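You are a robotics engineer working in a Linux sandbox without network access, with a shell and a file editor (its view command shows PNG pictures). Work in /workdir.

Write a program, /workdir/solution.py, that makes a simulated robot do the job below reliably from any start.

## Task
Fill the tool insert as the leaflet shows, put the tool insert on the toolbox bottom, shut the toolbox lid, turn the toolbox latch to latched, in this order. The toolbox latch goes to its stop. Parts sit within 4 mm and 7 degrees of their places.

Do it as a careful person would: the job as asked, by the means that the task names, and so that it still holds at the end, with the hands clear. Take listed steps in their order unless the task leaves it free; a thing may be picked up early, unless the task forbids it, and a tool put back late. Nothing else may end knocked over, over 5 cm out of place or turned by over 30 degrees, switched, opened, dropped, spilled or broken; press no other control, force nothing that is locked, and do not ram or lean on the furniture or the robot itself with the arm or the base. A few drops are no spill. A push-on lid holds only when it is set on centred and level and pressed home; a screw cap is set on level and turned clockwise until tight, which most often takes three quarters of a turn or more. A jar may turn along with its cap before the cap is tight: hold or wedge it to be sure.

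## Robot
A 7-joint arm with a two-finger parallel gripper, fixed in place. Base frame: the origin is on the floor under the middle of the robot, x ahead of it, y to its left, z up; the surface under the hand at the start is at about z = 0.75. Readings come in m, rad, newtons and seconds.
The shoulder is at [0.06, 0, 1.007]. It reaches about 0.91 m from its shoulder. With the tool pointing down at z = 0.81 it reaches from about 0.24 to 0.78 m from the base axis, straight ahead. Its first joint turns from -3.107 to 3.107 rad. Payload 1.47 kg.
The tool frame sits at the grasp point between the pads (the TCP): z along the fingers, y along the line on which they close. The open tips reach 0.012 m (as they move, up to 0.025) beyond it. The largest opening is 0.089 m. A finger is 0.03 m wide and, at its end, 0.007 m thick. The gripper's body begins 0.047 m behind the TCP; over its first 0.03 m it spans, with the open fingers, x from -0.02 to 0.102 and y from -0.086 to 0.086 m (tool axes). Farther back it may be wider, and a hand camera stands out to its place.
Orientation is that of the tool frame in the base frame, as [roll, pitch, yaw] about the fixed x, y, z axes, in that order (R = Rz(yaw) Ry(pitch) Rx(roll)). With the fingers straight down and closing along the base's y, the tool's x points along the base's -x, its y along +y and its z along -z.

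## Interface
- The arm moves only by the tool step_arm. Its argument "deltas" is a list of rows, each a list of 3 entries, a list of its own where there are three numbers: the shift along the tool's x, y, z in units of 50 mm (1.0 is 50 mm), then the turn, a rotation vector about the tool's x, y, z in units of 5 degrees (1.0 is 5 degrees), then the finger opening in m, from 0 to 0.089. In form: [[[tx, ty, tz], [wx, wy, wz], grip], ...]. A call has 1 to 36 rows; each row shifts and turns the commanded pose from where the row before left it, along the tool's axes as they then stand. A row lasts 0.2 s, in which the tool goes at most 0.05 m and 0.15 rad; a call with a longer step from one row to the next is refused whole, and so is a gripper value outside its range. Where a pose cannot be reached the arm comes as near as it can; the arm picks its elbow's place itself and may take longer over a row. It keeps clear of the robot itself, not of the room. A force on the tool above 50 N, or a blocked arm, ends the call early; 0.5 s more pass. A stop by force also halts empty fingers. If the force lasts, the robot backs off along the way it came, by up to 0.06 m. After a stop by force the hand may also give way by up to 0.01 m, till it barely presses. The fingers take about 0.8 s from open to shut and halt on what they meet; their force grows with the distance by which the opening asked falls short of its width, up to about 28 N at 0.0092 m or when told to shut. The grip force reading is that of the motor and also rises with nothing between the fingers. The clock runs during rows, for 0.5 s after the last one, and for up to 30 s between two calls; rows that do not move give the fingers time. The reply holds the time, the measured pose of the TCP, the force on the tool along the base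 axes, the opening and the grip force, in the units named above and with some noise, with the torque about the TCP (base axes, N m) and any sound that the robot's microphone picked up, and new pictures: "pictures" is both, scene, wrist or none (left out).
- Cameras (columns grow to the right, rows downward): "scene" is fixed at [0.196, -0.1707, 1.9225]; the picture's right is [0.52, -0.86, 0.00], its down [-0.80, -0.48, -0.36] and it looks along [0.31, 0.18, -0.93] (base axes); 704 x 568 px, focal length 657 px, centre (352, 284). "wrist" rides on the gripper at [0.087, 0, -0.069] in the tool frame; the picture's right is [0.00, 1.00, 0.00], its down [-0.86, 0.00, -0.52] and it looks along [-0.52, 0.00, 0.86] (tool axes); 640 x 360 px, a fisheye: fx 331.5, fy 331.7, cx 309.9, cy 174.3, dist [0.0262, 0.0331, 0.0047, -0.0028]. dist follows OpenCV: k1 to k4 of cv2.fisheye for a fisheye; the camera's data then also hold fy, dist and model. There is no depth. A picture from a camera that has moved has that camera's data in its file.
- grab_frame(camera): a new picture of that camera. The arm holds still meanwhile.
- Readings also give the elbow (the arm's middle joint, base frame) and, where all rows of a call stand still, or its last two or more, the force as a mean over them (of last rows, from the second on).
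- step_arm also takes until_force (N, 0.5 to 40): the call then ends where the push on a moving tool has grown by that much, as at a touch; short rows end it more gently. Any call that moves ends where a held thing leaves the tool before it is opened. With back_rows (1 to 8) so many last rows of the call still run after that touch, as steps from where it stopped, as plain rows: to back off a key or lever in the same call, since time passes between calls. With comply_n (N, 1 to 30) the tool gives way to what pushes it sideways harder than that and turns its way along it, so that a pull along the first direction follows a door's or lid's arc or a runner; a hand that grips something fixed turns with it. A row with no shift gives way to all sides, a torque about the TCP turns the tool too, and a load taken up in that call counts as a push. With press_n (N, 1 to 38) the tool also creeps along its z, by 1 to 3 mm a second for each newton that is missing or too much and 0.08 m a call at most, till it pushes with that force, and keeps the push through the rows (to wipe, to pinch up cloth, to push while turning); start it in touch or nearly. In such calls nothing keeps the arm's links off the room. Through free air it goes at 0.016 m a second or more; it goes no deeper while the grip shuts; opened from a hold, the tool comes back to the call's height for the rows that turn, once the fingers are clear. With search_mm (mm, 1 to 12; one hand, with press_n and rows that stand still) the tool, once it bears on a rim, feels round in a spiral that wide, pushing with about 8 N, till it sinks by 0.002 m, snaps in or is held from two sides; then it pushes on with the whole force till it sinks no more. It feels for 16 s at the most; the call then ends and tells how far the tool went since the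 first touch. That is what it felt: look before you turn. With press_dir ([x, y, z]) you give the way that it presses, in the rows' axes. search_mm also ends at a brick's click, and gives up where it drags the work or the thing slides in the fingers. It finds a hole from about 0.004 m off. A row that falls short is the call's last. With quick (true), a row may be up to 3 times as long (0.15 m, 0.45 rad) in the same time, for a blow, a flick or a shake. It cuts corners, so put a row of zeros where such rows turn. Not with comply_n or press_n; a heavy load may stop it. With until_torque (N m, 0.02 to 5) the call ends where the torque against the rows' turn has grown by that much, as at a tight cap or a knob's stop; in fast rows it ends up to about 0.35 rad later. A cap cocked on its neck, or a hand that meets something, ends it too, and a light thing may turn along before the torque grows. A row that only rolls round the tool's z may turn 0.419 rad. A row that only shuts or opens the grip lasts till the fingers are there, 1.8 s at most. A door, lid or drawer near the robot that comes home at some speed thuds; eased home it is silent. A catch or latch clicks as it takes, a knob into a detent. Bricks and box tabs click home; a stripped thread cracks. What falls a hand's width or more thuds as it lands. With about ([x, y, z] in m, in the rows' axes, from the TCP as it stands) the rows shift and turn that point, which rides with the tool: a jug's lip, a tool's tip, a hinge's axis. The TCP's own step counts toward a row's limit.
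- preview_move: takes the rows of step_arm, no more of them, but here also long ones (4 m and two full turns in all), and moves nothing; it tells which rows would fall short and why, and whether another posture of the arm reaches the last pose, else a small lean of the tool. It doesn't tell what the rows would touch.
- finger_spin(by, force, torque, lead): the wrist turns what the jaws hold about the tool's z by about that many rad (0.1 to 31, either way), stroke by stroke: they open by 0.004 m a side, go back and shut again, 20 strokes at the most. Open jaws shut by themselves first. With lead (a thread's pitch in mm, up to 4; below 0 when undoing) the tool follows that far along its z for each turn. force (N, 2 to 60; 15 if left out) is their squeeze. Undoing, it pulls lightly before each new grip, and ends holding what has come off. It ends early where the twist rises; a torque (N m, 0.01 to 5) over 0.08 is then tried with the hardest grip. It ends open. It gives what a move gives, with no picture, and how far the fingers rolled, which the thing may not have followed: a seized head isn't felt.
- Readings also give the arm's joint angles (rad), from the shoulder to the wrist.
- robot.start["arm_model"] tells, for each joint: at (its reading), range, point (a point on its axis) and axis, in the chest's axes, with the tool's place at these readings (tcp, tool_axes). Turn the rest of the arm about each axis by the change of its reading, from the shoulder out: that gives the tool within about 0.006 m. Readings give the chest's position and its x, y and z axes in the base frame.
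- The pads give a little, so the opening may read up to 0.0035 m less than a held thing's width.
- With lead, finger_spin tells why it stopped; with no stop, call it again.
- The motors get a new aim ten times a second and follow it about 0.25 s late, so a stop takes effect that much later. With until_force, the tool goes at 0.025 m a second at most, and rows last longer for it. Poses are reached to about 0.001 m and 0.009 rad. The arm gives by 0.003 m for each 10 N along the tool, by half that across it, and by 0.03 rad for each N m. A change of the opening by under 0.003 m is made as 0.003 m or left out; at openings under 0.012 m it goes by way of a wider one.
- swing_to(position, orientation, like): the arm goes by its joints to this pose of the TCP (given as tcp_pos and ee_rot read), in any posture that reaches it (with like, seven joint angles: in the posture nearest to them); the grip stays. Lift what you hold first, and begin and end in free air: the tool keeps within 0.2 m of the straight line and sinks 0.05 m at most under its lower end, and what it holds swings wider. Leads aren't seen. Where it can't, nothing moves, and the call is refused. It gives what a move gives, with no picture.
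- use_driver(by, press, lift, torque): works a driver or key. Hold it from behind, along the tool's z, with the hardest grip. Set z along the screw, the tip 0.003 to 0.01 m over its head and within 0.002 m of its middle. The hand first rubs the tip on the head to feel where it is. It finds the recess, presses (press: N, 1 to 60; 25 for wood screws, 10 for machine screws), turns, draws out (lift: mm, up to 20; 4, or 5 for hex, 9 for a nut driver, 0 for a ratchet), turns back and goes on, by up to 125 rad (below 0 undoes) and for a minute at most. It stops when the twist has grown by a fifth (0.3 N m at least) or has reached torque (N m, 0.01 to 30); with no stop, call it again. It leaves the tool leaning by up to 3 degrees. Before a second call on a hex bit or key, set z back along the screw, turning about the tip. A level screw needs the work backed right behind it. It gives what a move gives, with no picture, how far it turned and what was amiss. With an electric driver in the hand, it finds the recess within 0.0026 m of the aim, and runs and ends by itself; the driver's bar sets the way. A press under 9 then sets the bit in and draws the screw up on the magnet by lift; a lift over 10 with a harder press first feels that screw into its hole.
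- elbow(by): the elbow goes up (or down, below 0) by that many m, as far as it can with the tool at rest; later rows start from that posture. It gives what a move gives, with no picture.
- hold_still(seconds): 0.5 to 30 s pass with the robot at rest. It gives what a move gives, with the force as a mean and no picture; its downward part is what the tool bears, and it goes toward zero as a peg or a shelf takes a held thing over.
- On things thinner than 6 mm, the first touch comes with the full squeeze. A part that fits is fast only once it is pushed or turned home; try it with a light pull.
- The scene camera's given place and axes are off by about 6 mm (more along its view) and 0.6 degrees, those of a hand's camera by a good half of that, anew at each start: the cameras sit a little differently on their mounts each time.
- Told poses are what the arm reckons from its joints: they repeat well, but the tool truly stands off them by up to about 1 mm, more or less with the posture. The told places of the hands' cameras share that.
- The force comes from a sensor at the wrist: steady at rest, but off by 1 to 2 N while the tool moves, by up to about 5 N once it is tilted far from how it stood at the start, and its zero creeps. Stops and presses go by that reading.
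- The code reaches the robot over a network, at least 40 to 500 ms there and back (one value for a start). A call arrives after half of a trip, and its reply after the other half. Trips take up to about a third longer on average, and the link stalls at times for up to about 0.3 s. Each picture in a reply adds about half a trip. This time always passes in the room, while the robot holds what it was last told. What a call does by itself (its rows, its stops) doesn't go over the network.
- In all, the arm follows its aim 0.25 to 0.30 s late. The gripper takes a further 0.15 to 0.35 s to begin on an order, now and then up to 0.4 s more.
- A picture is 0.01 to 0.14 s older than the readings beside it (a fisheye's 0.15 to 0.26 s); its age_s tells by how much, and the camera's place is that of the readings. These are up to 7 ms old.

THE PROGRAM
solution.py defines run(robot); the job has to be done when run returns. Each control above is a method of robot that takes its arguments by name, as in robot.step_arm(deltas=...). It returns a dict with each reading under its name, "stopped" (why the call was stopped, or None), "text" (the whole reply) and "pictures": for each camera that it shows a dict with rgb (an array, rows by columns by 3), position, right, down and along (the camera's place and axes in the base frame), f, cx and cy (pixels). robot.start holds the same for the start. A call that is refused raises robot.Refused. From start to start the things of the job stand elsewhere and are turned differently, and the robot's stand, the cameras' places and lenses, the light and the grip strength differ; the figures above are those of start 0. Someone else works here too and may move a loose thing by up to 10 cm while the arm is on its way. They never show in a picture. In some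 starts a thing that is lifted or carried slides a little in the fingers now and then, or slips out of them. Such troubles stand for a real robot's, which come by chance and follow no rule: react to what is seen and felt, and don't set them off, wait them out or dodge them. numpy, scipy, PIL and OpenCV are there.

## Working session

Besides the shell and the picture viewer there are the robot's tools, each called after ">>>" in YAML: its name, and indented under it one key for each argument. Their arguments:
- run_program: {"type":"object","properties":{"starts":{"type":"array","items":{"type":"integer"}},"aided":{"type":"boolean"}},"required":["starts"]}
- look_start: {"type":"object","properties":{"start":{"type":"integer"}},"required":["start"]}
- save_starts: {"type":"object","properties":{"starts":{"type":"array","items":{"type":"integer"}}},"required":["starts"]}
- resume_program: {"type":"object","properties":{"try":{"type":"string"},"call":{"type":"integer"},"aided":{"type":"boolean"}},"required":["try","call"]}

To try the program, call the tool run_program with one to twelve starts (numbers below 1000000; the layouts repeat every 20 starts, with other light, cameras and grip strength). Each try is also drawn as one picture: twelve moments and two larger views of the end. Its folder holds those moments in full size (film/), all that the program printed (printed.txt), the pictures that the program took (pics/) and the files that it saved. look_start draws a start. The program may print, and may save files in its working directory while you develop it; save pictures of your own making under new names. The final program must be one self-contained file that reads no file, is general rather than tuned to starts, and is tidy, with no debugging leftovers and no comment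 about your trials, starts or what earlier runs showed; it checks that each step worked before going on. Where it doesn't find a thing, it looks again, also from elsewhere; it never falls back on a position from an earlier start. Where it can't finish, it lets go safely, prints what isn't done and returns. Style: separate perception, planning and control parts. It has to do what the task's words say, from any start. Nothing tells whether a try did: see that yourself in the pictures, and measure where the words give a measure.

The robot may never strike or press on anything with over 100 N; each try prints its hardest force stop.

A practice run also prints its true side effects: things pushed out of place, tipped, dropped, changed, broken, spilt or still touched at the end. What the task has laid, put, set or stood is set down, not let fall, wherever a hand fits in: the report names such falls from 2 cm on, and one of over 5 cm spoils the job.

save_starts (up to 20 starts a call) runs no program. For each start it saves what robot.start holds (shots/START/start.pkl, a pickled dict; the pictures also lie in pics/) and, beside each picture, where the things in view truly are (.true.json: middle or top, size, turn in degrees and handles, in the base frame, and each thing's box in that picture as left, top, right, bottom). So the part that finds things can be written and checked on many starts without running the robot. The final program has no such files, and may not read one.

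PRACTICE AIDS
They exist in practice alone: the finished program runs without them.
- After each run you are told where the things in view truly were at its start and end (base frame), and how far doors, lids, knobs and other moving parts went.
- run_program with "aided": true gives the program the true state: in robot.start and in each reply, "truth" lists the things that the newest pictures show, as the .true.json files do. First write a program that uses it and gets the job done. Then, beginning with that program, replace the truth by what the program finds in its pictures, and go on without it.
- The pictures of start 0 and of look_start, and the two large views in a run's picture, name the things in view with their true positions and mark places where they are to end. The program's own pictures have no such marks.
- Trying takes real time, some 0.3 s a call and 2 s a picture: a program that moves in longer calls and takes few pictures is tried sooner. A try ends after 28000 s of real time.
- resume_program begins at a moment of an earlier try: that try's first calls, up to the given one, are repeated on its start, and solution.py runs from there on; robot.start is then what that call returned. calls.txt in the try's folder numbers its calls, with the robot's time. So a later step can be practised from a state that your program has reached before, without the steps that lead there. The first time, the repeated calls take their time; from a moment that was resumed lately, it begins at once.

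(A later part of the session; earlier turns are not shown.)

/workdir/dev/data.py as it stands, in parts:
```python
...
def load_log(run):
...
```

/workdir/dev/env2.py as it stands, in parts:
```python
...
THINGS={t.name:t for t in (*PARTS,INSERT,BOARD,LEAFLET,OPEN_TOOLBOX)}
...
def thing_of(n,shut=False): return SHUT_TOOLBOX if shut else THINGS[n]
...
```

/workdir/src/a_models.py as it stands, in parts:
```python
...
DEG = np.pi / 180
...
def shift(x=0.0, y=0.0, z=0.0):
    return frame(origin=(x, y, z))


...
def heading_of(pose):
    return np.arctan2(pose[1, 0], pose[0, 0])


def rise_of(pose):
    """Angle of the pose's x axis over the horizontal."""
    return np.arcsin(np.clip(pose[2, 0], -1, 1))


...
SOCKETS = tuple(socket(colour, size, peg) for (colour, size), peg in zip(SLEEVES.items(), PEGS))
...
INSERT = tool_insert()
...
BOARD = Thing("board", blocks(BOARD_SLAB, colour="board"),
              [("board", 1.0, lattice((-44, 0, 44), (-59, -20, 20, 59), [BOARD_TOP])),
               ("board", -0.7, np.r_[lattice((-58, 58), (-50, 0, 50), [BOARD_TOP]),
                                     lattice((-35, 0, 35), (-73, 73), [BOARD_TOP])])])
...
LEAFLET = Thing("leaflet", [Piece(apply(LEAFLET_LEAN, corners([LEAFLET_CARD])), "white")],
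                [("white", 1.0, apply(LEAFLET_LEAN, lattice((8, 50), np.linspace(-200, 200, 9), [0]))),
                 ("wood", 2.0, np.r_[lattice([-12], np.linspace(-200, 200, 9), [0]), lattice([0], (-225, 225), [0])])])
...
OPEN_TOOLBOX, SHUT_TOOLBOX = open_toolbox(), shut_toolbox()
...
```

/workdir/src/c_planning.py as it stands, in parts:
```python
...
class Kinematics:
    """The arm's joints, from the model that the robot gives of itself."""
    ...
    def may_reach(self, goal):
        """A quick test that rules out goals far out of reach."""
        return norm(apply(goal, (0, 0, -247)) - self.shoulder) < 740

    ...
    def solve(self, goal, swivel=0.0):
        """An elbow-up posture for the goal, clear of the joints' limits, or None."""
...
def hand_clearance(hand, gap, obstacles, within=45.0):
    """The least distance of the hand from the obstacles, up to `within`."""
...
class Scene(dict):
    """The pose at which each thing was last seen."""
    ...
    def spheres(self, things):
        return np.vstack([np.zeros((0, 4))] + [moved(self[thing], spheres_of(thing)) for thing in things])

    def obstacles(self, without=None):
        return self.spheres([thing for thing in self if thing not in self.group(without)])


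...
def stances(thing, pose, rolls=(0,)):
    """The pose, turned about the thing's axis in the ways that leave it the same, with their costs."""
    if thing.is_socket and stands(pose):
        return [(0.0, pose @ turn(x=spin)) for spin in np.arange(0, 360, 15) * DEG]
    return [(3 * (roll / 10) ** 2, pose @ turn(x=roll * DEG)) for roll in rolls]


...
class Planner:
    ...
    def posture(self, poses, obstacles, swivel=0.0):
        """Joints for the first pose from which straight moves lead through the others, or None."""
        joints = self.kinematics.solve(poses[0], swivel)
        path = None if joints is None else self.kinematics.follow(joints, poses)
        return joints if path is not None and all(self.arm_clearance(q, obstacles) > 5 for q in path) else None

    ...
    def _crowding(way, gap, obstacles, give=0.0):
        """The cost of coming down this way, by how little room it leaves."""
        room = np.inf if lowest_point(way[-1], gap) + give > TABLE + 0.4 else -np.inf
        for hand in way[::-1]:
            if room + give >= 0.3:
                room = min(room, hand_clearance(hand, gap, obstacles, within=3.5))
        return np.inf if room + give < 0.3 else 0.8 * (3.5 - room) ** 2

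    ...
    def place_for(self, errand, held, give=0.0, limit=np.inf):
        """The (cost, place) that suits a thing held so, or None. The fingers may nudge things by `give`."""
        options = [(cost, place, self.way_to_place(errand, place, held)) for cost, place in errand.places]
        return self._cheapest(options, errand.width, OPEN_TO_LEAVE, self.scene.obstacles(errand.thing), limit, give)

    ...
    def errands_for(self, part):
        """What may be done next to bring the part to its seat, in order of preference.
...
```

```bash
cd /workdir; ls runs/030_start180; cat dev/build.sh; grep -v '^   #' runs/030_start180/p.txt | cut -c1-170 | awk '/seat.*white/{f=1} f' | head -150
```

```text
calls.txt
film
film.png
log.pkl
p.txt
pics
printed.txt
solution.py
#!/bin/bash
# build.sh [extra.py] : dev build with recorder
cd /workdir; cat src/a_models.py src/b_perception.py src/c_planning.py src/d_control.py src/e_job.py dev/hooks.py "$@" dev/rec.py > solution.py; python -c "import solution"
== seat white socket @359 
== find white socket @359 
  fit fit_nea white sock FAIL [39 31] c0.05 s0.3 [ 0.3 -0.5  0.  -0.  -0.   3.6]
  detect white sock NONE 1.8s
  fit fit_nea white sock FAIL [9] c0.00 s0.0 [ 0.2  0.4 -0.   0.  -0.  -7.8]
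  detect white sock [64] c0.53 s0.0 [636. -44. 767.] 31/0 1.4s
  fit fit_nea white sock FAIL [54 27] c0.56 s0.3 [-1.1 -0.7 -1.6  0.   1.3 -4. ]
  detect white sock [82 73] c0.76 s0.5 [640.9 -40.2 771.5] 23/90 5.1s
  fit fit_nea white sock ok [76 71] c0.63 s1.1 [ 0.7 -0.8  2.2  0.   0.   0. ]
  hex white  -131/90 0.22
  hex white  -131/90 0.28
== take white socket  @379 
  fit keep_up white sock ok [62] c0.85 s0.0 [-0.1 -1.  -0.   0.   0.   0. ]
  fit keep_up white sock ok [77] c0.63 s0.0 [-0.1 -0.3  0.   0.   0.   0. ]
  fit track_i white sock ok [67] c0.71 s0.0 [-0.   1.2 -0.2  0.5  0.4  0.9]
DROP white socket
!! SETBACK the white socket slipped out of the fingers @392
== back_off  @392 
== seat white socket @393 
== find white socket @393 
  fit fit_nea white sock FAIL [18 16] c1.00 s0.4 [-0.4  1.8  2.5  0.   0.   0. ]
  detect white sock [63 78] c0.97 s1.2 [604.9  61.  762.3] -57/2 4.6s
  fit fit_nea white sock ok [66 65] c1.00 s0.4 [-0.5 -0.1 -1.2  0.   2.5  1.2]
  detect white sock [69 66] c1.00 s0.4 [604.4  61.4 761. ] -56/0 4.8s
  hex white  -56/0 0.13
  hex white  123/0 -0.07
== take white socket  @405 
  fit keep_up white sock ok [81] c1.00 s0.0 [-0.8 -0.3 -0.   0.  -0.  -0.8]
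  fit keep_up white sock ok [78] c1.00 s0.0 [ 0.2  0.4  0.   0.  -0.  -0.6]
!! SETBACK the fingers didn't get hold of the white socket @414
== back_off  @414 
== seat white socket @416 
== find white socket @416 
  fit fit_nea white sock ok [63 66] c0.96 s1.6 [-0.2 -0.  -0.   0.1 -1.7 -2.6]
  detect white sock [69 66] c0.96 s1.6 [605.   56.9 758. ] -30/0 4.2s
  fit fit_nea white sock ok [75 63] c0.92 s0.6 [ 0.9 -0.3  2.6 -0.  -5.6 -0.4]
  detect white sock NONE 4.6s
  hex white  -31/5 0.00
  hex white  148/-5 -0.22
== take white socket  @430 
  fit keep_up white sock ok [60] c0.83 s0.0 [-0.3  0.4  0.   0.  -0.   0.7]
  fit keep_up white sock ok [61] c0.67 s0.0 [-0.9  0.   0.   0.   0.  -0.5]
  fit track_i white sock FAIL [44] c0.05 s0.0 [ 0.4  0.   0.  -0.   0.1  0.3]
== put  @439 white socket
  fit track_i white sock ok [54] c0.00 s0.0 [-0.   0.9 -0.2 -0.2  1.2  1.3]
  fit fit_amo white sock ok [60] c0.01 s0.0 [-0.   1.   0.3 -0.1 -0.   1.8]
  fit track_i white sock ok [66] c0.00 s0.0 [ 0.1  0.1  0.2 -0.   1.4 -0.5]
  fit fit_amo white sock ok [67] c0.00 s0.0 [-0.1  0.3 -0.3 -0.1 -0.9 -1. ]
== seat white socket @447 
== find white socket @447 
  fit fit_nea white sock FAIL [67 32] c0.83 s0.7 [-0.5  0.6  0.4 -0.  -0.1 -0.1]
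  detect white sock [68 59] c0.92 s0.3 [ 456.5 -143.   758. ] 69/0 2.5s
  hex white  69/0 0.25
  hex white  -110/0 -0.28
== take white socket  @451 
  fit keep_up white sock ok [58] c0.98 s0.0 [ 3.6  0.4  0.  -0.   0.   0.2]
  fit keep_up white sock ok [61] c0.54 s0.0 [ 1.5  0.2  0.  -0.   0.   1.1]
  fit track_i white sock ok [68] c0.00 s0.0 [-1.4  0.6 -0.2  0.1  0.1 -0.6]
== put  @460 white socket
  fit track_i white sock ok [69] c0.01 s0.0 [-0.1  0.6  0.2  0.   0.6 -0.6]
  fit fit_amo white sock ok [69] c0.01 s0.0 [-0.1  0.6 -0.2  0.   0.6 -0.6]
  fit track_i white sock ok [65] c0.00 s0.0 [-0.1  0.  -0.1 -0.   0.2 -0.5]
  fit fit_amo white sock ok [65] c0.00 s0.0 [-0.1  0.  -0.1 -0.   0.2 -0.5]
== seat white socket @468 
== find white socket @468 
  fit fit_nea white sock ok [66 53] c0.90 s0.5 [-1.  -0.1  1.4 -0.   1.9 -0.6]
  detect white sock NONE 2.4s
  hex white  69/0 0.24
  hex white  -110/0 -0.31
== take white socket  @472 
  fit keep_up white sock ok [54] c0.83 s0.0 [ 0.9 -0.5  0.  -0.   0.   0.4]
  fit keep_up white sock ok [60] c0.46 s0.0 [ 0.7  0.3 -0.  -0.   0.   0.6]
  fit track_i white sock ok [63] c0.00 s0.0 [ 0.2  0.8  0.1  0.   0.2 -0.5]
== put  @481 white socket
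  fit track_i white sock ok [73] c0.00 s0.0 [-0.   0.6  0.1  0.   0.6 -0.3]
  fit fit_amo white sock ok [75] c0.00 s0.0 [-0.1  0.6 -0.3  0.   0.6 -0.2]
  fit track_i white sock ok [60] c0.00 s0.0 [-0.1  0.3 -0.3 -0.   0.3 -0.3]
  fit fit_amo white sock ok [61] c0.00 s0.0 [-0.1  0.3 -0.3 -0.   0.3 -0.3]
== seat white socket @489 
== find white socket @489 
  fit fit_nea white sock ok [55 60] c0.89 s0.3 [ 0.7 -0.7  1.5  0.   1.6  0.9]
  detect white sock NONE 3.0s
  hex white  70/0 0.20
  hex white  -109/0 -0.28
== take white socket  @493 
  fit keep_up white sock ok [61] c1.00 s0.0 [ 0.1 -0.3  0.  -0.   0.  -1.8]
  fit keep_up white sock ok [59] c0.90 s0.0 [-1.1 -0.5  0.  -0.   0.  -0.2]
  fit track_i white sock ok [69] c0.00 s0.0 [-0.4 -1.1 -0.  -0.  -0.  -0.1]
== put  @502 white socket
  fit track_i white sock ok [84] c0.00 s0.0 [-0.   0.1 -0.6  0.  -0.1  0.1]
  fit fit_amo white sock ok [84] c0.00 s0.0 [ 0.1  0.1 -0.5  0.  -1.4  0. ]
  fit track_i white sock ok [79] c0.00 s0.0 [ 0.  -0.   0.1  0.   0.5  0. ]
  fit fit_amo white sock ok [77] c0.00 s0.0 [ 0.1 -0.  -0.3  0.  -0.8 -0.1]
== seat white socket @510 
== find white socket @510 
  fit fit_nea white sock ok [63 64] c0.91 s0.5 [-0.7 -0.5  1.4 -0.   2.3  0.5]
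  detect white sock [63 65] c0.91 s0.5 [ 454.9 -143.5  758. ] 70/0 2.4s
  hex white  70/0 0.24
  hex white  -109/0 -0.34
== take white socket  @514 
  fit keep_up white sock ok [59] c1.00 s0.0 [ 3.5  0.2 -0.   0.   0.  -1.4]
  fit keep_up white sock ok [54] c0.60 s0.0 [ 1.5  0.3 -0.  -0.   0.   1.8]
  fit track_i white sock ok [75] c0.00 s0.0 [-1.5  1.1 -0.2  0.1  0.1 -1.3]
== put  @523 white socket
  fit track_i white sock ok [74] c0.00 s0.0 [-0.   0.3  0.   0.   0.3 -0.1]
  fit fit_amo white sock ok [73] c0.00 s0.0 [-0.1  0.3 -0.4  0.   0.2  0. ]
  fit track_i white sock ok [77] c0.00 s0.0 [-0.1  0.1 -0.2  0.  -0.1  0.6]
  fit fit_amo white sock ok [79] c0.00 s0.0 [-0.1  0.1 -0.2  0.  -0.1  0.6]
== seat white socket @531 
== find white socket @531 
  fit fit_nea white sock ok [62 54] c0.90 s0.3 [-0.3 -0.3  1.2  0.   1.7  0.4]
  detect white sock NONE 2.5s
  hex white  70/0 0.24
  hex white  -109/0 -0.29
== take white socket  @535 
  fit keep_up white sock ok [56] c1.00 s0.0 [ 3.5  0.3  0.   0.   0.  -1.5]
  fit keep_up white sock ok [56] c0.49 s0.0 [ 1.5 -0.4  0.  -0.  -0.   0.6]
  fit track_i white sock ok [69] c0.12 s0.0 [-1.6  1.2 -0.3  0.1  0.5  0.8]
== put  @544 white socket
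  fit track_i white sock ok [75] c0.05 s0.0 [ 0.   0.3  0.2  0.   0.6 -0.5]
  fit fit_amo white sock ok [76] c0.04 s0.0 [-0.   0.3 -0.2  0.   0.7 -0.5]
  fit track_i white sock ok [68] c0.16 s0.0 [-0.  -0.   0.   0.   0.4 -0.5]
  fit fit_amo white sock ok [68] c0.15 s0.0 [-0.1 -0.  -0.4 -0.   0.5 -0.4]
== seat white socket @552 
== find white socket @552 
  fit fit_nea white sock FAIL [66 49] c0.89 s0.6 [ 1.3  0.2  1.5 -0.   1.8 -0.4]
  detect white sock NONE 2.5s
  fit fit_nea white sock ok [62] c1.00 s0.0 [  0.5  -1.9   0.   -0.    0.  -14.1]
  detect white sock NONE 1.2s
  fit fit_nea white sock FAIL [70 49] c0.98 s0.3 [-0.4 -0.5  0.2 -0.   1.1 -1.7]
  detect white sock NONE 5.2s
  fit fit_nea white sock ok [70] c1.00 s0.0 [ 0.3 -1.1  0.   0.  -0.  -2. ]
  detect white sock [70] c1.00 s0.0 [ 454.7 -143.3  758. ] 68/0 1.3s
  fit fit_nea white sock ok [69 59] c0.96 s0.4 [-0.5 -0.5  0.4 -0.   1.3  2.3]
  detect white sock NONE 4.9s
== take white socket  @568 
  fit keep_up white sock ok [65] c1.00 s0.0 [-0.8 -0.1  0.  -0.   0.  -0.2]
  fit keep_up white sock ok [54] c0.87 s0.0 [-0.6 -0.3  0.  -0.   0.  -2.1]
  fit track_i white sock ok [64] c0.00 s0.0 [ 0.5 -0.5  0.  -0.  -0.2 -0.6]
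== put  @577 white socket
  fit track_i white sock ok [85] c0.00 s0.0 [ 0.2 -0.2  0.2 -0.  -0.5  0.1]
  fit fit_amo white sock ok [63] c0.00 s0.0 [ 0.  -0.1 -0.5 -0.  -1.   0.1]
  fit track_i white sock ok [79] c0.00 s0.0 [ 0.  -0.1 -0.2  0.   0.5  0.4]
  fit fit_amo white sock ok [73] c0.00 s0.0 [ 0.1  0.  -0.1 -0.  -0.8 -0.1]
== seat white socket @585 
== find white socket @585 
  fit fit_nea white sock ok [61 61] c0.89 s0.5 [-0.1  0.1  1.3 -0.   1.9  1.2]
  detect white sock [66 62] c0.89 s0.5 [ 454.6 -142.7  758. ] 70/0 2.3s
  hex white  70/0 0.22
  hex white  -109/0 -0.28
```

```bash
cd /workdir; cat dev/w15.py; cat dev/env2.py; cat dev/env.py; sed -n 326,350p src/c_planning.py
```

```text
exec(open('/workdir/dev/env2.py').read())
for f in fits_of('028_start178'):
    if f['who']=='locate' and f['thing'].startswith('pink') and f['e']['i'] in (216,315):
        th,V,K=unpack(f); fit=locate(th,f['guess'],V,K); f['pose']=fit.pose
        pl,part=planner_at(f); sc=pl.scene
        print(f['e']['i'],apply(inv(sc[INSERT]),fit.pose[:3,3]),wrap(heading_of(fit.pose)-heading_of(sc[INSERT]))/DEG,[t.name[:5] for t in sc.seated if t.is_socket],[t.name for t in pl.blockers(part)])
        for er in pl.errands_aside(part):
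            best=[]
            for c,held in er.holds:
                for e2,stc in stances(part,sc[part],(0,-5,5,-10,10,-15,15)):
                    way=[shift(z=h)@stc@inv(held) for h in (70,25,12,0)]; gap=er.width+OPEN_TO_TAKE
                    rooms={t.name[:6]:float(round(min(hand_clearance(w,gap,sc.spheres([t]),3.5) for w in way),1)) for t in sc if t is not part}
                    best.append((rooms['tool i'],round(float(c+e2),1),{k:v for k,v in rooms.items() if v<1}))
            best.sort(key=lambda b:-b[0]); print('   ',er.by_the_ends,best[:4])
        for k in range(6):
            er,gr=pl.first_doable(pl.errands_for(part))
            if er is None: print('STUCK'); break
            print(er.thing.name,er.by_the_ends,hand_clearance(sc[er.thing]@gr,er.width+9,sc.obstacles(er.thing)))
            if er.thing is part: break
            sc.seated.discard(er.thing); sc.place(er.thing,pl.place_for(er,inv(gr))[1])
exec(open('/workdir/dev/env.py').read())
THINGS={t.name:t for t in (*PARTS,INSERT,BOARD,LEAFLET,OPEN_TOOLBOX)}
THINGS['toolbox']=OPEN_TOOLBOX
def thing_of(n,shut=False): return SHUT_TOOLBOX if shut else THINGS[n]
def fits_of(run):
    L=load_log(run)
    for e in L:
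        for f in e.get('fits',[]):
            f['e']=e; f['L']=L; f['run']=run; yield f
def unpack(f):
    cam=Camera(); cam.mount=f['mount'].copy(); cam.gains=f['gains']
    return thing_of(f['thing'],f['shut']),[view(f['L'][i],cam) for i in f['views']],[(thing_of(n,s),p) for n,s,p in f['known']]

def planner_at(f):
    L=f['L']; sc=Scene()
    for n,s,p in f['known']: sc[thing_of(n,s)]=p
    th=thing_of(f['thing'],f['shut']); sc[th]=f['pose']
    st=[e['state'] for e in L[:f['e']['i']+1] if 'state' in e][-1]
    sc.seated={THINGS[n] for n in st['seated']}-{th}; sc.free_spots=st['spots']
    return Planner(Kinematics(L[0]['r']),sc),th
import sys,time
sys.path.insert(0,'/workdir/dev')
from data import *
exec(''.join(open('/workdir/src/'+f).read() for f in ('a_models.py','b_perception.py','c_planning.py')))
exec(open('/workdir/dev/truthlib.py').read())
np.set_printoptions(precision=2,suppress=True,linewidth=170)
RUNS=['012_start2','012_start17']+['013_start%d'%i for i in (24,39,21,23,27,28,31,38)]
def hand_of(e): return frame(Rotation.from_euler('xyz',e['r']['ee_rot']).as_matrix(),1000*np.array(e['r']['tcp_pos']))
def view(e,cam): 
    v=View(pic(e),cam,hand_of(e),1000*e['r']['finger_gap']); v.e=e; return v
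def setup(run,verbose=False,cal=True):
    L=load_log(run); E=[e for e in L if 'file' in e]; cam=Camera(); cam.balance([pic(e) for e in E if e['tag']=='survey'][:3])
    T=true_poses([e for e in E if e['tag']=='cal'][0]['truth'])
    if not cal: return E,cam,T
    V=[view(e,cam) for e in E if e['tag']=='cal']
    f=fit_outline(INSERT,T[INSERT],V,(20,20,0.5,0,0,0.3),14,mount_leeway=(4,4,4,.01,.01,.01))
    if verbose: print(run,cam.gains,np.array(f.support),f.samples,apply(inv(T[INSERT]),f.pose[:3,3]),round(wrap(heading_of(f.pose)-heading_of(T[INSERT]))/DEG,2),'mount',cam.mount[:3,3],turn_vector(cam.mount)/DEG)
    T[INSERT]=f.pose
    return E,cam,T
def views(E,cam,t): return [view(e,cam) for e in E if e['tag']==t]
def err(P,Q): return np.r_[apply(inv(Q),P[:3,3]),wrap(heading_of(P)-heading_of(Q))/DEG]
def show(v,g=0.7): return (255*np.clip(v.image/1.1,0,1)**g).astype(np.uint8)
def ortho(v,F,xr,yr,res):
    xs=np.arange(xr[0],xr[1],res); ys=np.arange(yr[1],yr[0],-res)
    P=apply(F,np.stack(np.broadcast_arrays(xs[None],ys[:,None],0),-1))
    return v.sample(v.project(P))
def to8(im,g=0.7): return (255*np.clip(im/1.1,0,1)**g).astype(np.uint8)
def ruled(im,xr,yr,res,step=10):
    im=im.copy()
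    for x in np.arange(np.ceil(xr[0]/step),xr[1]/step):
        u=int(round((x*step-xr[0])/res)); im[::6,min(u,im.shape[1]-1)]=(255,0,0); cv2.putText(im,'%d'%round(x*step),(u+2,12),0,0.4,(0,0,0),3);cv2.putText(im,'%d'%round(x*step),(u+2,12),0,0.4,(255,255,0),1)
    for y in np.arange(np.ceil(yr[0]/step),yr[1]/step):
        u=int(round((yr[1]-y*step)/res)); im[min(u,im.shape[0]-1),::6]=(255,0,0); cv2.putText(im,'%d'%round(y*step),(2,u-2),0,0.4,(0,0,0),3);cv2.putText(im,'%d'%round(y*step),(2,u-2),0,0.4,(255,255,0),1)
    return im
def overlay(v,items,known=(),scale=3,pad=14,reach=2.0,full=False):
    im=cv2.resize(show(v),None,fx=scale,fy=scale,interpolation=cv2.INTER_CUBIC); U=[]
    for model,pose in items:
        o=visible_outline(model,pose,v,[k for k in known if k[0] is not model])
        if len(o)==0: continue
        n,off,ok=find_edges(v,o,reach); u=v.project(o[:,0]); U.append(u)
        for a,f,k in zip(u,off,ok): cv2.circle(im,tuple(int(round(x)) for x in (a+0.5)*scale-0.5),1,(0,255,0) if k and abs(f)<1.2 else (255,0,0),-1)
    if full or not U: return im
    u=np.vstack(U); lo=(np.maximum(u.min(0)-pad,0)*scale).astype(int); hi=((u.max(0)+pad)*scale).astype(int)
    return im[lo[1]:hi[1],lo[0]:hi[0]]

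def latch_push():
    """The path on which the shut fingers push the latch up from below."""
    return [shift(*LATCH_PIVOT) @ shift(x, 0, z) @ hand_pose(0.0, 70 * DEG) @ shift(-15.5, 0, -25)
            for x, z in ((-55, -29), (-12, -29), (-13, -22), (-14, -15), (-17, -5), (-18, 4), (-55, -6))]


def latch_twist():
    """The pinch that twists the latch over its catch to its stop, without pushing the box."""
    pinch = shift(z=12) @ hand_pose(0.0, 4 * DEG) @ shift(-15.5, 0, -24.5)
    return [shift(*LATCH_PIVOT) @ turn(y=-angle * DEG) @ pinch for angle in range(47, -8, -2)]


class Planner:
    def __init__(self, kinematics, scene):
        self.kinematics = kinematics
        self.scene = scene
        self.times_chosen = collections.Counter()

    def arm_clearance(self, joints, obstacles):
        tool, points, _ = self.kinematics.forward(joints)
        wrist = apply(tool, lattice([0], [0], (-170, -210, -247)))
        return sphere_clearance(spheres_at(np.vstack([wrist, np.linspace(points[5], points[3], 9)]), 48.0), obstacles)

    def clearance(self, joints, gap, obstacles, load=None):
```

```bash
cd /workdir; cat dev/hooks.py | head -120; cat dev/see.py; cat dev/tr.py
```

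```text
# ---- dev hooks
np.set_printoptions(precision=1,suppress=True,linewidth=200)
JOB=[None]; QUIET=[0]
def _d(a,b,axes=None):
    axes=level_frame(a) if axes is None else axes
    return np.r_[(b[:3,3]-a[:3,3])@axes[:3,:3], turn_vector(b@inv(a))@axes[:3,:3]/DEG]
def _pk(known): return [(t.name,t is SHUT_TOOLBOX,p) for t,p in known]
_track=track
def track(thing,guess,views,leeway,reach=8.0,known=(),axes=None,least=0.5):
    import sys
    if QUIET[0]: return _track(thing,guess,views,leeway,reach,known,axes,least)
    who=sys._getframe(1).f_code.co_name
    keep=[]; global fit_outline; _f=fit_outline
    def spy(*a,**k):
        keep.append(_f(*a,**k)); return keep[-1]
    fit_outline=spy
    try: f=_track(thing,guess,views,leeway,reach,known,axes,least)
    finally: fit_outline=_f
    g=keep[0] if keep else None
    if views: LOG[-1].setdefault('fits',[]).append(dict(who=who,thing=thing.name,shut=thing is SHUT_TOOLBOX,guess=guess,pose=g and g.pose,support=g and g.support,strain=g and g.strain,colour=g and g.colour,ok=f is not None,leeway=leeway,axes=axes,views=[v.index for v in views],mount=views[0].camera.mount.copy(),gains=views[0].camera.gains,known=_pk(known)))
    dbg('  fit',who[:7],thing.name[:10],'ok' if f else 'FAIL',*(() if g is None else (np.round(100*np.array(g.support)).astype(int),'c%.2f'%g.colour,'s%.1f'%g.strain,_d(guess,g.pose,axes))))
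    return f
_detect=detect
def detect(thing,views,area,known):
    t=time.time(); QUIET[0]+=1
    try: f=_detect(thing,views,area,known)
    finally: QUIET[0]-=1
    LOG[-1].setdefault('detects',[]).append(dict(thing=thing.name,shut=thing is SHUT_TOOLBOX,pose=f and f.pose,area=area,views=[v.index for v in views],mount=views[0].camera.mount.copy(),gains=views[0].camera.gains,known=_pk(known)))
    dbg('  detect',thing.name[:10],*(['NONE'] if f is None else (np.round(100*np.array(f.support)).astype(int),'c%.2f'%f.colour,'s%.1f'%f.strain,f.pose[:3,3],'%d/%d'%(heading_of(f.pose)/DEG,rise_of(f.pose)/DEG))),'%.1fs'%(time.time()-t)); return f
_hex=hex_evidence
def hex_evidence(socket,pose,view):
    e=_hex(socket,pose,view); dbg('  hex',socket.name[:6],'%d/%d'%(heading_of(pose)/DEG,rise_of(pose)/DEG),'%.2f'%e); return e
_View=View
class View(_View):
    def __init__(s,picture,*a):
        _View.__init__(s,picture,*a); s.index=picture.get('index')
def _wrap(cls,name):
    f=getattr(cls,name)
    def g(self,*a,**k):
        JOB[0]=self; tag(name+' '+' '.join(getattr(x,'name','') or getattr(getattr(x,'thing',None),'name','') for x in a))
        if name in('seat','fill_insert','stow_insert','shut_lid','turn_latch'):
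            LOG[-1]['state']=dict(step=name,mount=self.camera.mount.copy(),gains=self.camera.gains,known=_pk(self.scene.known()),seated=[t.name for t in self.scene.seated],spots=self.scene.free_spots,opening=self.arm.opening)
        dbg('==',TAG[0],'@%d'%(len(LOG)-1), self.carried.name if self.carried else '')
        try: return f(self,*a,**k)
        except Setback as e:
            if not hasattr(e,'said'): e.said=1; dbg('!! SETBACK',e,'@%d'%(len(LOG)-1))
            raise
    setattr(cls,name,g)
for _n in ('find','take','put','back_off','put_aside','lead'): _wrap(Worker,_n)
for _n in ('survey','learn_camera_mount','take_stock','seat','fill_insert','stow_insert','shut_lid','turn_latch'): _wrap(Job,_n)
_tab=tab_is_covered
def tab_is_covered(pose,views):
    dbg('  tab',[colour_share(view,"lid",apply(pose,SHUT_TAB),()).mean().round(2) for view in views]); return _tab(pose,views)
exec(open('/workdir/dev/env2.py').read())
# see.py RUN from to who [thing] : crops of the fits
run,a,b,who=sys.argv[1],int(sys.argv[2]),int(sys.argv[3]),sys.argv[4]; ims=[]
for f in fits_of(run):
    if a<=f['e']['i']<=b and f['who'].startswith(tuple(who.split(','))) and (len(sys.argv)<6 or f['thing'].startswith(sys.argv[5])):
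        th,V,K=unpack(f); pose=f['pose'] if f['ok'] else f['guess']
        t=[t for t in f['e']['r'].get('truth',[]) if t['name']==NAMES.get(th,th.name)]
        H=hand_of(f['e'])
        print(f['e']['i'],f['who'][:7],f['ok'],'est',apply(inv(H),pose[:3,3]).round(1),'rise %.0f'%(rise_of(pose)/DEG),*(('true',apply(inv(H),1000*np.array(t[0]['centre'])).round(1),'tilt',t[0]['tilt'],'yaw',t[0]['yaw']) if t and 'centre' in t[0] else ()),'gap %.1f'%(1000*f['e']['r']['finger_gap']))
        for v in V:
            sc=3 if th.is_socket else 2
            im=overlay(v,[(th,pose)],K,scale=sc,full=True); u=(v.project(pose[:3,3])*sc).astype(int)
            im=cv2.getRectSubPix(im,(380,380),tuple(map(float,u))) if th.is_socket else im[:,430:810] if f["who"][:3]!="loc" and th is not INSERT else cv2.resize(im,None,fx=.5,fy=.5)
            cv2.putText(im,str(f['e']['i']),(3,20),0,.7,(255,255,0),2); ims.append(im)
save('a',grid(ims,min(len(ims),5 if ims[0].shape[1]<400 else 3)))
exec(open('/workdir/dev/env2.py').read())
# tr.py RUN from to word : calls with the truth of a thing in the hand's frame
L=load_log(sys.argv[1])
for e in L[int(sys.argv[2]):int(sys.argv[3])+1]:
    r=e['r']
    if 'tcp_pos' not in r: continue
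    H=hand_of(e); t=[t for t in r.get('truth',[]) if sys.argv[4] in t['name'] and 'centre' in t]
    print(e['i'],e['call'][:5],'t%.0f'%r['t'],H[:3,3].round(1),'p%.0f'%(np.arctan2(H[2,0],-H[2,2])/DEG),'F',r['wrist_force'],'g%.1f'%(1000*r['finger_gap']),'G',r['grasp_force'],'STOP' if r['stopped'] else '',r.get('heard') or '',*[(np.round(1000*np.array(x['centre'])),apply(inv(H),1000*np.array(x['centre'])).round(1),x.get('tilt',x.get('angle'))) for x in t[:1]])
```

```bash
cd /workdir; cat > dev/w17.py <<'E'
exec(open('/workdir/dev/env2.py').read())
def state_at(run,i):
    L=load_log(run); st=[e['state'] for e in L[:i+1] if 'state' in e][-1]
    sc=Scene()
    for n,s,p in st['known']: sc[thing_of(n,s)]=p
    sc.seated={THINGS[n] for n in st['seated']}; sc.free_spots=st['spots']
    return Planner(Kinematics(L[0]['r']),sc),L
if __name__=='__main__':
    pl,L=state_at('030_start180',489); sc=pl.scene
    for t,p in sc.items(): print(t.name,p[:3,3],'%.0f %.0f'%(heading_of(p)/DEG,rise_of(p)/DEG),t in sc.seated)
    part=SOCKETS[-1]
    er=next(pl.errands_for(part))
    print(len(er.places),[p[:3,3] for c,p in er.places[::24]])
    obs=sc.obstacles(part)
    for c,held in er.holds:
        for e2,stc in stances(part,sc[part],(0,-5,5)):
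            way=[shift(z=h)@stc@inv(held) for h in (70,25,0)]
            print('take',c,e2,pl._crowding(way,er.width+9,obs),pl.posture(way,obs) is not None,pl.kinematics.may_reach(way[-1]),{t.name[:6]:float(round(min(hand_clearance(w,er.width+9,sc.spheres([t]),30) for w in way),1)) for t in sc if t in (INSERT,BOARD,OPEN_TOOLBOX,LEAFLET)}, pl.kinematics.solve(way[0]))
        print('put',pl.place_for(er,held))
E
python dev/w17.py 2>&1 | cut -c1-220 | tail -40
```

```text
open toolbox [536. 332. 750.] -12 0 False
leaflet [ 760. -148.  750.] 0 0 False
tool insert [478.16  38.79 753.5 ] -17 0 False
board [668.5    3.67 750.  ] -180 0 False
big cross-head screwdriver [440.01  15.75 768.58] -18 -0 True
slim flat screwdriver [444.38  68.91 768.48] -17 0 True
slim cross-head screwdriver [470.74  83.96 768.47] 162 0 True
mains tester [458.27  41.95 768.54] 162 -0 True
green socket [534.99 -13.82 766.81] -150 90 True
yellow socket [544.27  17.44 766.72] -146 90 True
red socket [554.52  48.63 766.73] -147 90 True
pink socket [562.15 -22.9  766.76] -145 90 True
purple socket [573.3   8.5 766.7] -147 90 True
white socket [ 454.67 -143.65  758.  ] 70 0 False
72 [array([ 454.67, -143.65,  762.5 ]), array([ 440.65, -177.5 ,  762.5 ]), array([ 423.73, -210.  ,  762.5 ])]
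take 0.0 0.0 inf False True {'open t': 30.0, 'leafle': 30.0, 'tool i': -6.8, 'board': 30.0} [ 0.16  0.44 -0.    2.08 -0.9   1.45  2.6 ]
take 0.0 0.75 inf False True {'open t': 30.0, 'leafle': 30.0, 'tool i': -5.8, 'board': 30.0} [ 0.16  0.42 -0.    2.12 -0.93  1.43  2.7 ]
take 0.0 0.75 inf False True {'open t': 30.0, 'leafle': 30.0, 'tool i': -7.6, 'board': 30.0} [ 0.15  0.47 -0.    2.04 -0.87  1.48  2.51]
put (np.float64(0.0), array([[   0.  ,   -0.94,   -0.34,  454.67],
       [   0.  ,    0.34,   -0.94, -143.65],
       [   1.  ,    0.  ,    0.  ,  762.5 ],
       [   0.  ,    0.  ,    0.  ,    1.  ]]))
take 1.0 0.0 inf True True {'open t': 30.0, 'leafle': 30.0, 'tool i': -1.4, 'board': 30.0} [ 0.11  0.35 -0.    2.13 -0.86  1.34  2.54]
take 1.0 0.75 inf True True {'open t': 30.0, 'leafle': 30.0, 'tool i': -0.7, 'board': 30.0} [ 0.12  0.32 -0.    2.18 -0.9   1.3   2.64]
take 1.0 0.75 inf True True {'open t': 30.0, 'leafle': 30.0, 'tool i': -2.3, 'board': 30.0} [ 0.1   0.38 -0.    2.08 -0.82  1.38  2.44]
put (np.float64(0.0), array([[   0.  ,   -0.94,   -0.34,  454.67],
       [   0.  ,    0.34,   -0.94, -143.65],
       [   1.  ,    0.  ,    0.  ,  762.5 ],
       [   0.  ,    0.  ,    0.  ,    1.  ]]))
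```

```bash
cd /workdir; for s in 184 188 194; do echo ---- $s; grep -E '^(==|!!|DROP|Setback|Not)' runs/030_start$s/p.txt | grep -v -E '== (find|back_off)' | cut -c1-90 | awk '{printf "%s | ", $0} END{print ""}' | sed 's/== //g; s/socket//g; s/screwdriver/sd/g; s/  */ /g' | cut -c1-3500; done
```

```text
---- 184
take_stock @0 | survey @0 | learn_camera_mount @8 | !! SETBACK the views of the tool insert don't agree @20 | take_stock @21 | survey @21 | learn_camera_mount @29 | fill_insert @47 | seat big cross-head sd @47 | take big cross-head sd @51 | put @60 big cross-head sd | seat slim flat sd @71 | take slim flat sd @75 | put @84 slim flat sd | seat slim cross-head sd @93 | take slim cross-head sd @97 | DROP slim cross-head sd | !! SETBACK the slim cross-head sd slipped out of the fingers @110 | seat slim cross-head sd @111 | take slim cross-head sd @117 | put @126 slim cross-head sd | seat mains tester @135 | take mains tester @139 | put @148 mains tester | seat green @159 | take green @163 | put @172 green | seat yellow @183 | take yellow @191 | DROP yellow | !! SETBACK the yellow slipped out of the fingers @205 | seat yellow @206 | !! SETBACK the fingers have no room @217 | seat yellow @218 | !! SETBACK the fingers have no room @224 | seat yellow @225 | !! SETBACK the fingers have no room @232 | seat yellow @233 | !! SETBACK the fingers have no room @240 | seat yellow @241 | !! SETBACK the fingers have no room @248 | seat yellow @249 | !! SETBACK the fingers have no room @256 | seat yellow @257 | !! SETBACK the fingers have no room @264 | seat yellow @265 | !! SETBACK the fingers have no room @272 | seat yellow @273 | !! SETBACK the fingers have no room @280 | seat yellow @281 | !! SETBACK the fingers have no room @288 | seat yellow @289 | !! SETBACK the fingers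 have no room @296 | seat yellow @297 | !! SETBACK the fingers have no room @304 | seat yellow @305 | !! SETBACK the fingers have no room @312 | seat yellow @313 | !! SETBACK the fingers have no room @320 | seat yellow @321 | !! SETBACK the fingers have no room @328 | seat yellow @329 | !! SETBACK the fingers have no room @336 | seat yellow @337 | !! SETBACK the fingers have no room @344 | 
---- 188
take_stock @0 | survey @0 | learn_camera_mount @8 | !! SETBACK the views of the tool insert don't agree @20 | take_stock @21 | survey @21 | learn_camera_mount @29 | fill_insert @47 | seat big cross-head sd @47 | take big cross-head sd @51 | put @60 big cross-head sd | seat slim flat sd @71 | take slim flat sd @85 | put @94 slim flat sd | seat slim cross-head sd @103 | take slim cross-head sd @107 | put @116 slim cross-head sd | seat mains tester @127 | take mains tester @131 | DROP mains tester | !! SETBACK the mains tester slipped out of the fingers @144 | seat mains tester @145 | seat green @149 | take green @153 | put @162 green | seat yellow @174 | take yellow @178 | put @187 yellow | seat yellow @197 | take yellow @201 | put @210 yellow | seat yellow @218 | take yellow @222 | put @231 yellow | seat yellow @239 | take yellow @243 | put @252 yellow | seat yellow @260 | take yellow @264 | put @273 yellow | seat yellow @281 | take yellow @285 | put @294 yellow | seat yellow @302 | take yellow @306 | put @315 yellow | !! SETBACK the yellow slipped out of the fingers @316 | seat yellow @318 | take yellow @322 | put @331 yellow | seat yellow @339 | take yellow @343 | put @352 yellow | seat yellow @360 | take yellow @364 | put @373 yellow | seat yellow @381 | take yellow @385 | put @394 yellow | seat yellow @402 | take yellow @406 | put @415 yellow | seat yellow @423 | take yellow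 @427 | put @436 yellow | seat yellow @444 | take yellow @448 | put @457 yellow | seat yellow @465 | take yellow @469 | put @478 yellow | seat yellow @486 | take yellow @490 | put @499 yellow | seat yellow @507 | take yellow @511 | !! SETBACK the yellow slipped out of the fingers @520 | seat yellow @522 | take yellow @526 | put @535 yellow | !! SETBACK the yellow slipped out of the fingers @536 | 
---- 194
take_stock @0 | survey @0 | learn_camera_mount @8 | fill_insert @26 | seat big cross-head sd @26 | take big cross-head sd @30 | put @39 big cross-head sd | seat slim flat sd @50 | take slim flat sd @56 | DROP slim flat sd | !! SETBACK the slim flat sd slipped out of the fingers @69 | seat slim flat sd @70 | !! SETBACK the slim flat sd can't be found @140 | seat slim flat sd @140 | !! SETBACK the fingers have no room @171 | seat slim flat sd @172 | take big cross-head sd @180 | put @191 big cross-head sd | seat slim flat sd @201 | !! SETBACK the slim flat sd can't be found @276 | seat slim flat sd @276 | !! SETBACK the slim flat sd can't be found @349 | seat slim flat sd @349 | !! SETBACK the fingers have no room @419 | seat slim flat sd @420 | !! SETBACK the fingers have no room @426 | seat slim flat sd @427 | !! SETBACK the fingers have no room @454 | seat slim flat sd @455 | !! SETBACK the fingers have no room @462 | seat slim flat sd @463 | !! SETBACK the fingers have no room @495 | seat slim flat sd @496 | !! SETBACK the fingers have no room @533 | seat slim flat sd @534 | !! SETBACK the fingers have no room @542 | seat slim flat sd @543 | !! SETBACK the fingers have no room @569 | seat slim flat sd @570 | !! SETBACK the fingers have no room @600 | seat slim flat sd @601 | !! SETBACK the fingers have no room @607 | seat slim flat sd @608 | !! SETBACK the fingers have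 no room @636 | seat slim flat sd @637 | !! SETBACK the fingers have no room @643 | 
```

```bash
cd /workdir; grep -v '^   #' runs/030_start188/p.txt | cut -c1-150 | awk '/seat yellow socket @174/{f=1} /seat yellow socket @281/{f=0} f' | head -100
```

```text
== seat yellow socket @174 
== find yellow socket @174 
  fit fit_nea yellow soc ok [87 75] c0.63 s0.4 [0.1 0.  0.7 0.  0.  0. ]
  fit fit_nea red socket ok [84 85] c0.69 s0.2 [0.2 0.4 0.5 0.  0.  0. ]
  fit fit_nea pink socke ok [89 80] c0.39 s1.0 [-0.8  0.1  1.6  0.   0.   0. ]
  fit fit_nea purple soc ok [81 80] c0.59 s0.2 [-0.1 -0.2  1.1  0.   0.   0. ]
  fit fit_nea white sock ok [80 66] c0.32 s0.7 [-0.1 -0.2  0.4  0.   0.   0. ]
  hex yellow 123/90 -0.05
  hex yellow 123/90 -0.03
== take yellow socket  @178 
  fit keep_up yellow soc ok [83] c0.62 s0.0 [ 0.1 -1.1  0.   0.   0.   0. ]
  fit keep_up yellow soc ok [83] c0.80 s0.0 [ 0.4 -0.  -0.   0.   0.   0. ]
  fit track_i yellow soc ok [88] c0.00 s0.0 [-0.2 -0.1  0.   0.2 -0.  -0. ]
== put  @187 yellow socket
  fit track_i yellow soc ok [80] c0.54 s0.0 [0.3 0.9 0.7 0.2 1.  0. ]
  fit fit_amo yellow soc ok [85] c0.52 s0.0 [ 0.   0.9 -0.4  0.2  1.3  0. ]
  fit track_i yellow soc ok [95] c0.27 s0.0 [-0.2 -0.  -0.4  0.  -0.1  0. ]
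  fit fit_amo yellow soc ok [93] c0.27 s0.0 [-0.2 -0.  -0.4  0.1 -0.1  0. ]
== seat yellow socket @197 
== find yellow socket @197 
  fit fit_nea yellow soc ok [85 86] c0.68 s0.2 [0.1 0.2 0.2 0.  0.  0. ]
  hex yellow -16/89 -0.05
  hex yellow -16/89 0.04
== take yellow socket  @201 
  fit keep_up yellow soc ok [92] c0.61 s0.0 [-0.5  0.  -0.   0.   0.   0. ]
  fit keep_up yellow soc ok [88] c0.77 s0.0 [0.  0.1 0.  0.  0.  0. ]
  fit track_i yellow soc ok [92] c0.66 s0.0 [-0.  -0.3 -0.1 -0.1  0.5  0. ]
== put  @210 yellow socket
  fit track_i yellow soc ok [83] c0.46 s0.0 [-0.4  1.1 -1.2  0.2  0.6 -0.2]
  fit fit_amo yellow soc ok [76] c0.65 s0.0 [-0.4  0.8 -1.1  0.5 -0.8 -0.2]
  fit track_i yellow soc ok [83] c0.44 s0.0 [-0.2  0.5 -0.2 -0.2 -0.9 -0.1]
  fit fit_amo yellow soc ok [84] c0.45 s0.0 [-0.2  0.5 -0.2 -0.1 -1.  -0.1]
== seat yellow socket @218 
== find yellow socket @218 
  fit fit_nea yellow soc ok [87 89] c0.69 s0.3 [ 0.4 -0.3  0.1  0.   0.   0. ]
  hex yellow -97/89 -0.04
  hex yellow -97/89 0.04
== take yellow socket  @222 
  fit keep_up yellow soc ok [88] c0.66 s0.0 [-0.4 -0.2  0.   0.   0.   0. ]
  fit keep_up yellow soc ok [86] c0.82 s0.0 [-0.2  0.  -0.   0.   0.   0. ]
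  fit track_i yellow soc ok [82] c0.69 s0.0 [-0.2 -1.2  0.   0.  -0.1 -0.9]
== put  @231 yellow socket
  fit track_i yellow soc ok [85] c0.75 s0.0 [-0.1  1.9 -0.4  0.   0.7  1.4]
  fit fit_amo yellow soc FAIL [35] c0.67 s0.0 [-0.  -0.3 -0.   0.  -0.1 -0.3]
  fit track_i yellow soc ok [84] c0.59 s0.0 [-0.2  0.4 -0.2 -0.1 -0.3  0.3]
  fit fit_amo yellow soc ok [84] c0.60 s0.0 [-0.2  0.4 -0.2 -0.1 -0.4  0.3]
== seat yellow socket @239 
== find yellow socket @239 
  fit fit_nea yellow soc ok [85 90] c0.71 s0.2 [-0.   0.2  0.7  0.   0.   0. ]
  hex yellow -108/89 -0.05
  hex yellow -108/89 0.05
== take yellow socket  @243 
  fit keep_up yellow soc ok [85] c0.65 s0.0 [-0.5 -0.3 -0.   0.   0.   0. ]
  fit keep_up yellow soc ok [89] c0.80 s0.0 [-0.2  0.1  0.   0.   0.   0. ]
  fit track_i yellow soc ok [86] c0.71 s0.0 [-0.1 -1.1 -0.1 -0.3  0.3  0.9]
== put  @252 yellow socket
  fit track_i yellow soc ok [83] c0.40 s0.0 [-0.1  1.7  0.   0.4  0.8 -1.5]
  fit fit_amo yellow soc ok [82] c0.40 s0.0 [-0.   1.7  0.   0.4  0.8 -1.5]
  fit track_i yellow soc ok [89] c0.28 s0.0 [-0.3  0.7 -0.8 -0.2 -0.7 -0.6]
  fit fit_amo yellow soc ok [70] c0.24 s0.0 [-0.   0.6 -0.2 -0.   0.2 -0.5]
== seat yellow socket @260 
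== find yellow socket @260 
  fit fit_nea yellow soc ok [82 86] c0.72 s0.3 [ 0.6 -0.1  0.1  0.   0.   0. ]
  hex yellow -116/89 -0.04
  hex yellow -116/89 0.01
== take yellow socket  @264 
  fit keep_up yellow soc ok [81] c0.83 s0.0 [-0.6 -0.3  0.   0.   0.   0. ]
  fit keep_up yellow soc ok [83] c0.96 s0.0 [-0.4  0.3  0.   0.   0.   0. ]
  fit track_i yellow soc ok [76] c0.71 s0.0 [-0.4 -0.6 -0.2 -0.2  0.3  0. ]
== put  @273 yellow socket
  fit track_i yellow soc ok [77] c0.94 s0.0 [ 0.1 -0.4  0.6  0.1  0.3  0. ]
  fit fit_amo yellow soc ok [76] c0.94 s0.0 [ 0.1 -0.5  0.2  0.2  0.4  0. ]
  fit track_i yellow soc ok [80] c0.90 s0.0 [ 0.1  0.1  0.1  0.2  0.5 -0. ]
  fit fit_amo yellow soc ok [81] c0.90 s0.0 [ 0.1  0.1  0.1  0.2  0.5 -0. ]
```

```bash
cd /workdir; python dev/tr.py 030_start188 174 262 yellow 2>&1 | cut -c1-200 | awk 'NR%2==0' | head -50
```

```text
175 swing t477 [672.    7.7 847.5] p5 F [0.3, 0.3, -0.4] g18.5 G 0.0   (array([672.,  14., 771.]), array([-0.7, -1.9, 76.7]), 0)
177 swing t482 [671.5  18.6 847.6] p5 F [0.4, 0.3, -0.1] g18.5 G 0.0   (array([672.,  14., 771.]), array([-2.4,  1.1, 76.7]), 0)
179 step_ t487 [671.6  18.6 847.7] p5 F [0.3, 0.3, -0.1] g21.6 G 0.0   (array([672.,  14., 771.]), array([-2.4,  1.2, 76.8]), 0)
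181 step_ t491 [673.6  13.1 863.8] p0 F [0.3, 0.3, -0.3] g21.6 G 0.0   (array([672.,  14., 771.]), array([ 1.4,  0.9, 92.8]), 0)
183 step_ t495 [674.9  13.9 819.5] p0 F [0.3, 0.4, 0.0] g21.6 G 0.2   (array([672.,  14., 771.]), array([ 2.8,  0.2, 48.5]), 0)
185 step_ t501 [674.7  14.  794. ] p0 F [0.4, 0.5, 0.1] g12.5 G 21.5   (array([672.,  14., 772.]), array([ 2.6,  0.1, 22. ]), 0)
187 step_ t506 [674.8  14.6 863.9] p0 F [0.0, 0.5, -0.4] g12.5 G 21.6   (array([672.,  15., 841.]), array([ 2.7,  0.5, 22.9]), 0)
189 swing t513 [403.9 240.5 960.1] p0 F [0.5, 0.3, -0.3] g12.5 G 21.9   (array([402., 242., 937.]), array([ 2.2, -0.7, 23.1]), 0)
191 step_ t515 [404.4 240.7 854.7] p0 F [0.3, 0.3, -0.2] g12.5 G 21.9   (array([402., 242., 832.]), array([ 2.3, -1.3, 22.7]), 0)
193 step_ t520 [403.2 240.3 810.9] p-1 F [0.3, 0.4, -0.3] g12.5 G 22.1   (array([401., 241., 788.]), array([ 2.1, -1.6, 22.9]), 1)
195 step_ t528 [403.8 240.4 785.1] p-1 F [0.1, 0.2, 0.6] g12.5 G 22.0 STOP  (array([402., 242., 763.]), array([ 2.6, -0.7, 22.1]), 1)
197 step_ t533 [402.4 239.7 855.2] p-1 F [0.3, 0.4, -0.2] g17.2 G 0.1   (array([402., 242., 762.]), array([ 3.2,  0.3, 93.2]), 0)
199 step_ t536 [405.2 235.1 838.9] p5 F [0.2, 0.6, -0.2] g17.2 G 0.0   (array([402., 242., 762.]), array([ 0.6, -1.4, 77.3]), 0)
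201 step_ t541 [399.3 243.8 838.4] p5 F [0.3, 0.2, 0.0] g17.2 G 0.0   (array([402., 242., 762.]), array([-3.4, -0.1, 76.4]), 0)
203 swing t546 [403.8 242.1 854.6] p0 F [0.2, 0.3, -0.2] g22.4 G 0.0   (array([402., 242., 762.]), array([-2. ,  0.4, 92.6]), 0)
205 step_ t550 [404.  242.  809.2] p0 F [0.4, 0.2, 0.0] g22.4 G 0.1   (array([402., 242., 762.]), array([-2.1,  0.5, 47.2]), 0)
207 step_ t556 [403.8 241.6 783.7] p0 F [0.3, 0.3, 0.1] g22.4 G 0.1   (array([402., 242., 762.]), array([-1.9,  0.1, 21.7]), 0)
209 step_ t559 [403.8 241.7 783.8] p0 F [0.2, 0.2, 0.1] g12.5 G 22.0   (array([402., 242., 763.]), array([-1.9,  0.2, 20.8]), 0)
211 swing t566 [403.6 241.6 854.1] p-0 F [0.4, 0.2, -0.1] g12.5 G 22.0   (array([404., 240., 832.]), array([-1.4, -0.6, 22.1]), 1)
213 step_ t570 [402.4 241.6 806.7] p-1 F [0.1, 0.2, -0.1] g12.5 G 22.4   (array([402., 240., 785.]), array([-0.8, -1.3, 21.7]), 1)
215 step_ t574 [402.  241.4 794.8] p0 F [0.0, 0.2, -0.2] g12.5 G 21.5   (array([402., 240., 773.]), array([-1.2, -0.8, 21.8]), 0)
217 step_ t581 [401.8 241.3 783.9] p0 F [0.4, 0.1, 0.0] g16.9 G 0.1   (array([402., 240., 762.]), array([-1.2, -0.5, 21.9]), 0)
219 swing t585 [405.3 234.7 838.4] p5 F [0.1, 0.4, 0.0] g16.9 G 0.1   (array([402., 240., 762.]), array([-0.9, -1.9, 76.6]), 0)
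221 swing t590 [399.2 244.1 838.5] p5 F [0.1, 0.2, -0.2] g16.9 G 0.0   (array([402., 240., 762.]), array([-1.9,  2. , 76.6]), 0)
223 step_ t595 [399.2 244.2 838.5] p5 F [0.2, 0.1, -0.2] g22.1 G 0.1   (array([402., 240., 762.]), array([-1.9,  2.1, 76.6]), 0)
225 step_ t598 [404.9 246.5 854.5] p0 F [0.1, 0.2, -0.1] g21.6 G 0.0   (array([402., 240., 762.]), array([ 6.6,  2. , 92.5]), 0)
227 step_ t602 [404.6 246.1 809.1] p0 F [0.2, 0.1, 0.2] g21.6 G 0.0   (array([402., 240., 762.]), array([ 6.3,  1.8, 47.1]), 0)
229 step_ t609 [404.8 246.9 784. ] p0 F [0.4, 0.2, -0.1] g12.5 G 22.6   (array([403., 240., 763.]), array([ 7. ,  0.9, 21. ]), 0)
231 step_ t613 [404.3 246.7 853.7] p0 F [0.2, 0.5, -0.1] g12.5 G 21.9   (array([403., 240., 832.]), array([ 6.8,  0.4, 21.7]), 0)
233 step_ t620 [407.8 236.9 853.9] p0 F [0.2, 0.3, -0.2] g12.5 G 22.0   (array([404., 242., 832.]), array([ 6.3, -0.4, 21.9]), 0)
235 step_ t624 [405.9 235.3 808.4] p-0 F [0.2, 0.3, -0.2] g12.5 G 22.0   (array([402., 240., 787.]), array([ 6.2, -0.6, 21.4]), 1)
237 step_ t632 [405.9 236.1 784.1] p-0 F [0.3, 0.2, 0.4] g12.5 G 22.4 STOP  (array([401., 241., 763.]), array([ 7. , -1. , 21.1]), 1)
239 step_ t637 [406.  235.6 853.4] p-0 F [0.3, 0.3, -0.2] g16.9 G 0.1   (array([401., 241., 762.]), array([ 7.5, -1.2, 91.4]), 0)
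241 step_ t640 [405.5 235.3 838.7] p5 F [0.3, 0.2, 0.1] g16.9 G 0.1   (array([401., 241., 762.]), array([-0. , -2.8, 77. ]), 0)
243 step_ t645 [399.3 244.  838.2] p5 F [0.4, 0.2, -0.2] g16.9 G 0.0   (array([401., 241., 762.]), array([-3.3,  1.5, 76.2]), 0)
245 swing t650 [402.  234.6 854.7] p0 F [0.6, 0.3, -0.2] g21.6 G 0.1   (array([401., 241., 762.]), array([-5.9,  3.1, 92.7]), 0)
247 step_ t655 [401.9 235.2 809.6] p0 F [0.4, 0.2, -0.1] g21.6 G 0.0   (array([401., 241., 762.]), array([-5.3,  2.8, 47.6]), 0)
249 step_ t660 [402.4 235.  783.8] p0 F [0.2, 0.4, -0.1] g21.6 G 0.0   (array([401., 241., 762.]), array([-5.2,  3.3, 21.8]), 0)
251 step_ t663 [402.3 235.2 784. ] p0 F [0.3, 0.3, 0.2] g12.5 G 21.4   (array([403., 240., 763.]), array([-4.8,  0.9, 21. ]), 0)
253 swing t672 [400.8 247.1 853.5] p-0 F [0.3, 0.3, -0.2] g12.5 G 21.9   (array([403., 242., 832.]), array([-5.3, -1. , 21.5]), 1)
255 step_ t676 [399.3 246.5 808.1] p-1 F [0.4, 0.5, -0.3] g12.5 G 22.1   (array([402., 241., 787.]), array([-5.6, -0.9, 21.2]), 1)
257 step_ t680 [399.4 246.3 795.5] p-0 F [0.3, 0.4, -0.4] g12.5 G 21.9   (array([401., 242., 774.]), array([-4.4, -1. , 21.5]), 0)
259 step_ t688 [398.6 246.2 783.8] p-0 F [0.4, 0.4, -0.1] g16.9 G 0.2   (array([401., 241., 762.]), array([-5.5, -0.8, 21.8]), 0)
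261 swing t692 [405.3 235.4 838.4] p5 F [0.2, 0.2, -0.2] g16.9 G 0.2   (array([401., 241., 762.]), array([ 0.1, -2.4, 76.7]), 0)
```

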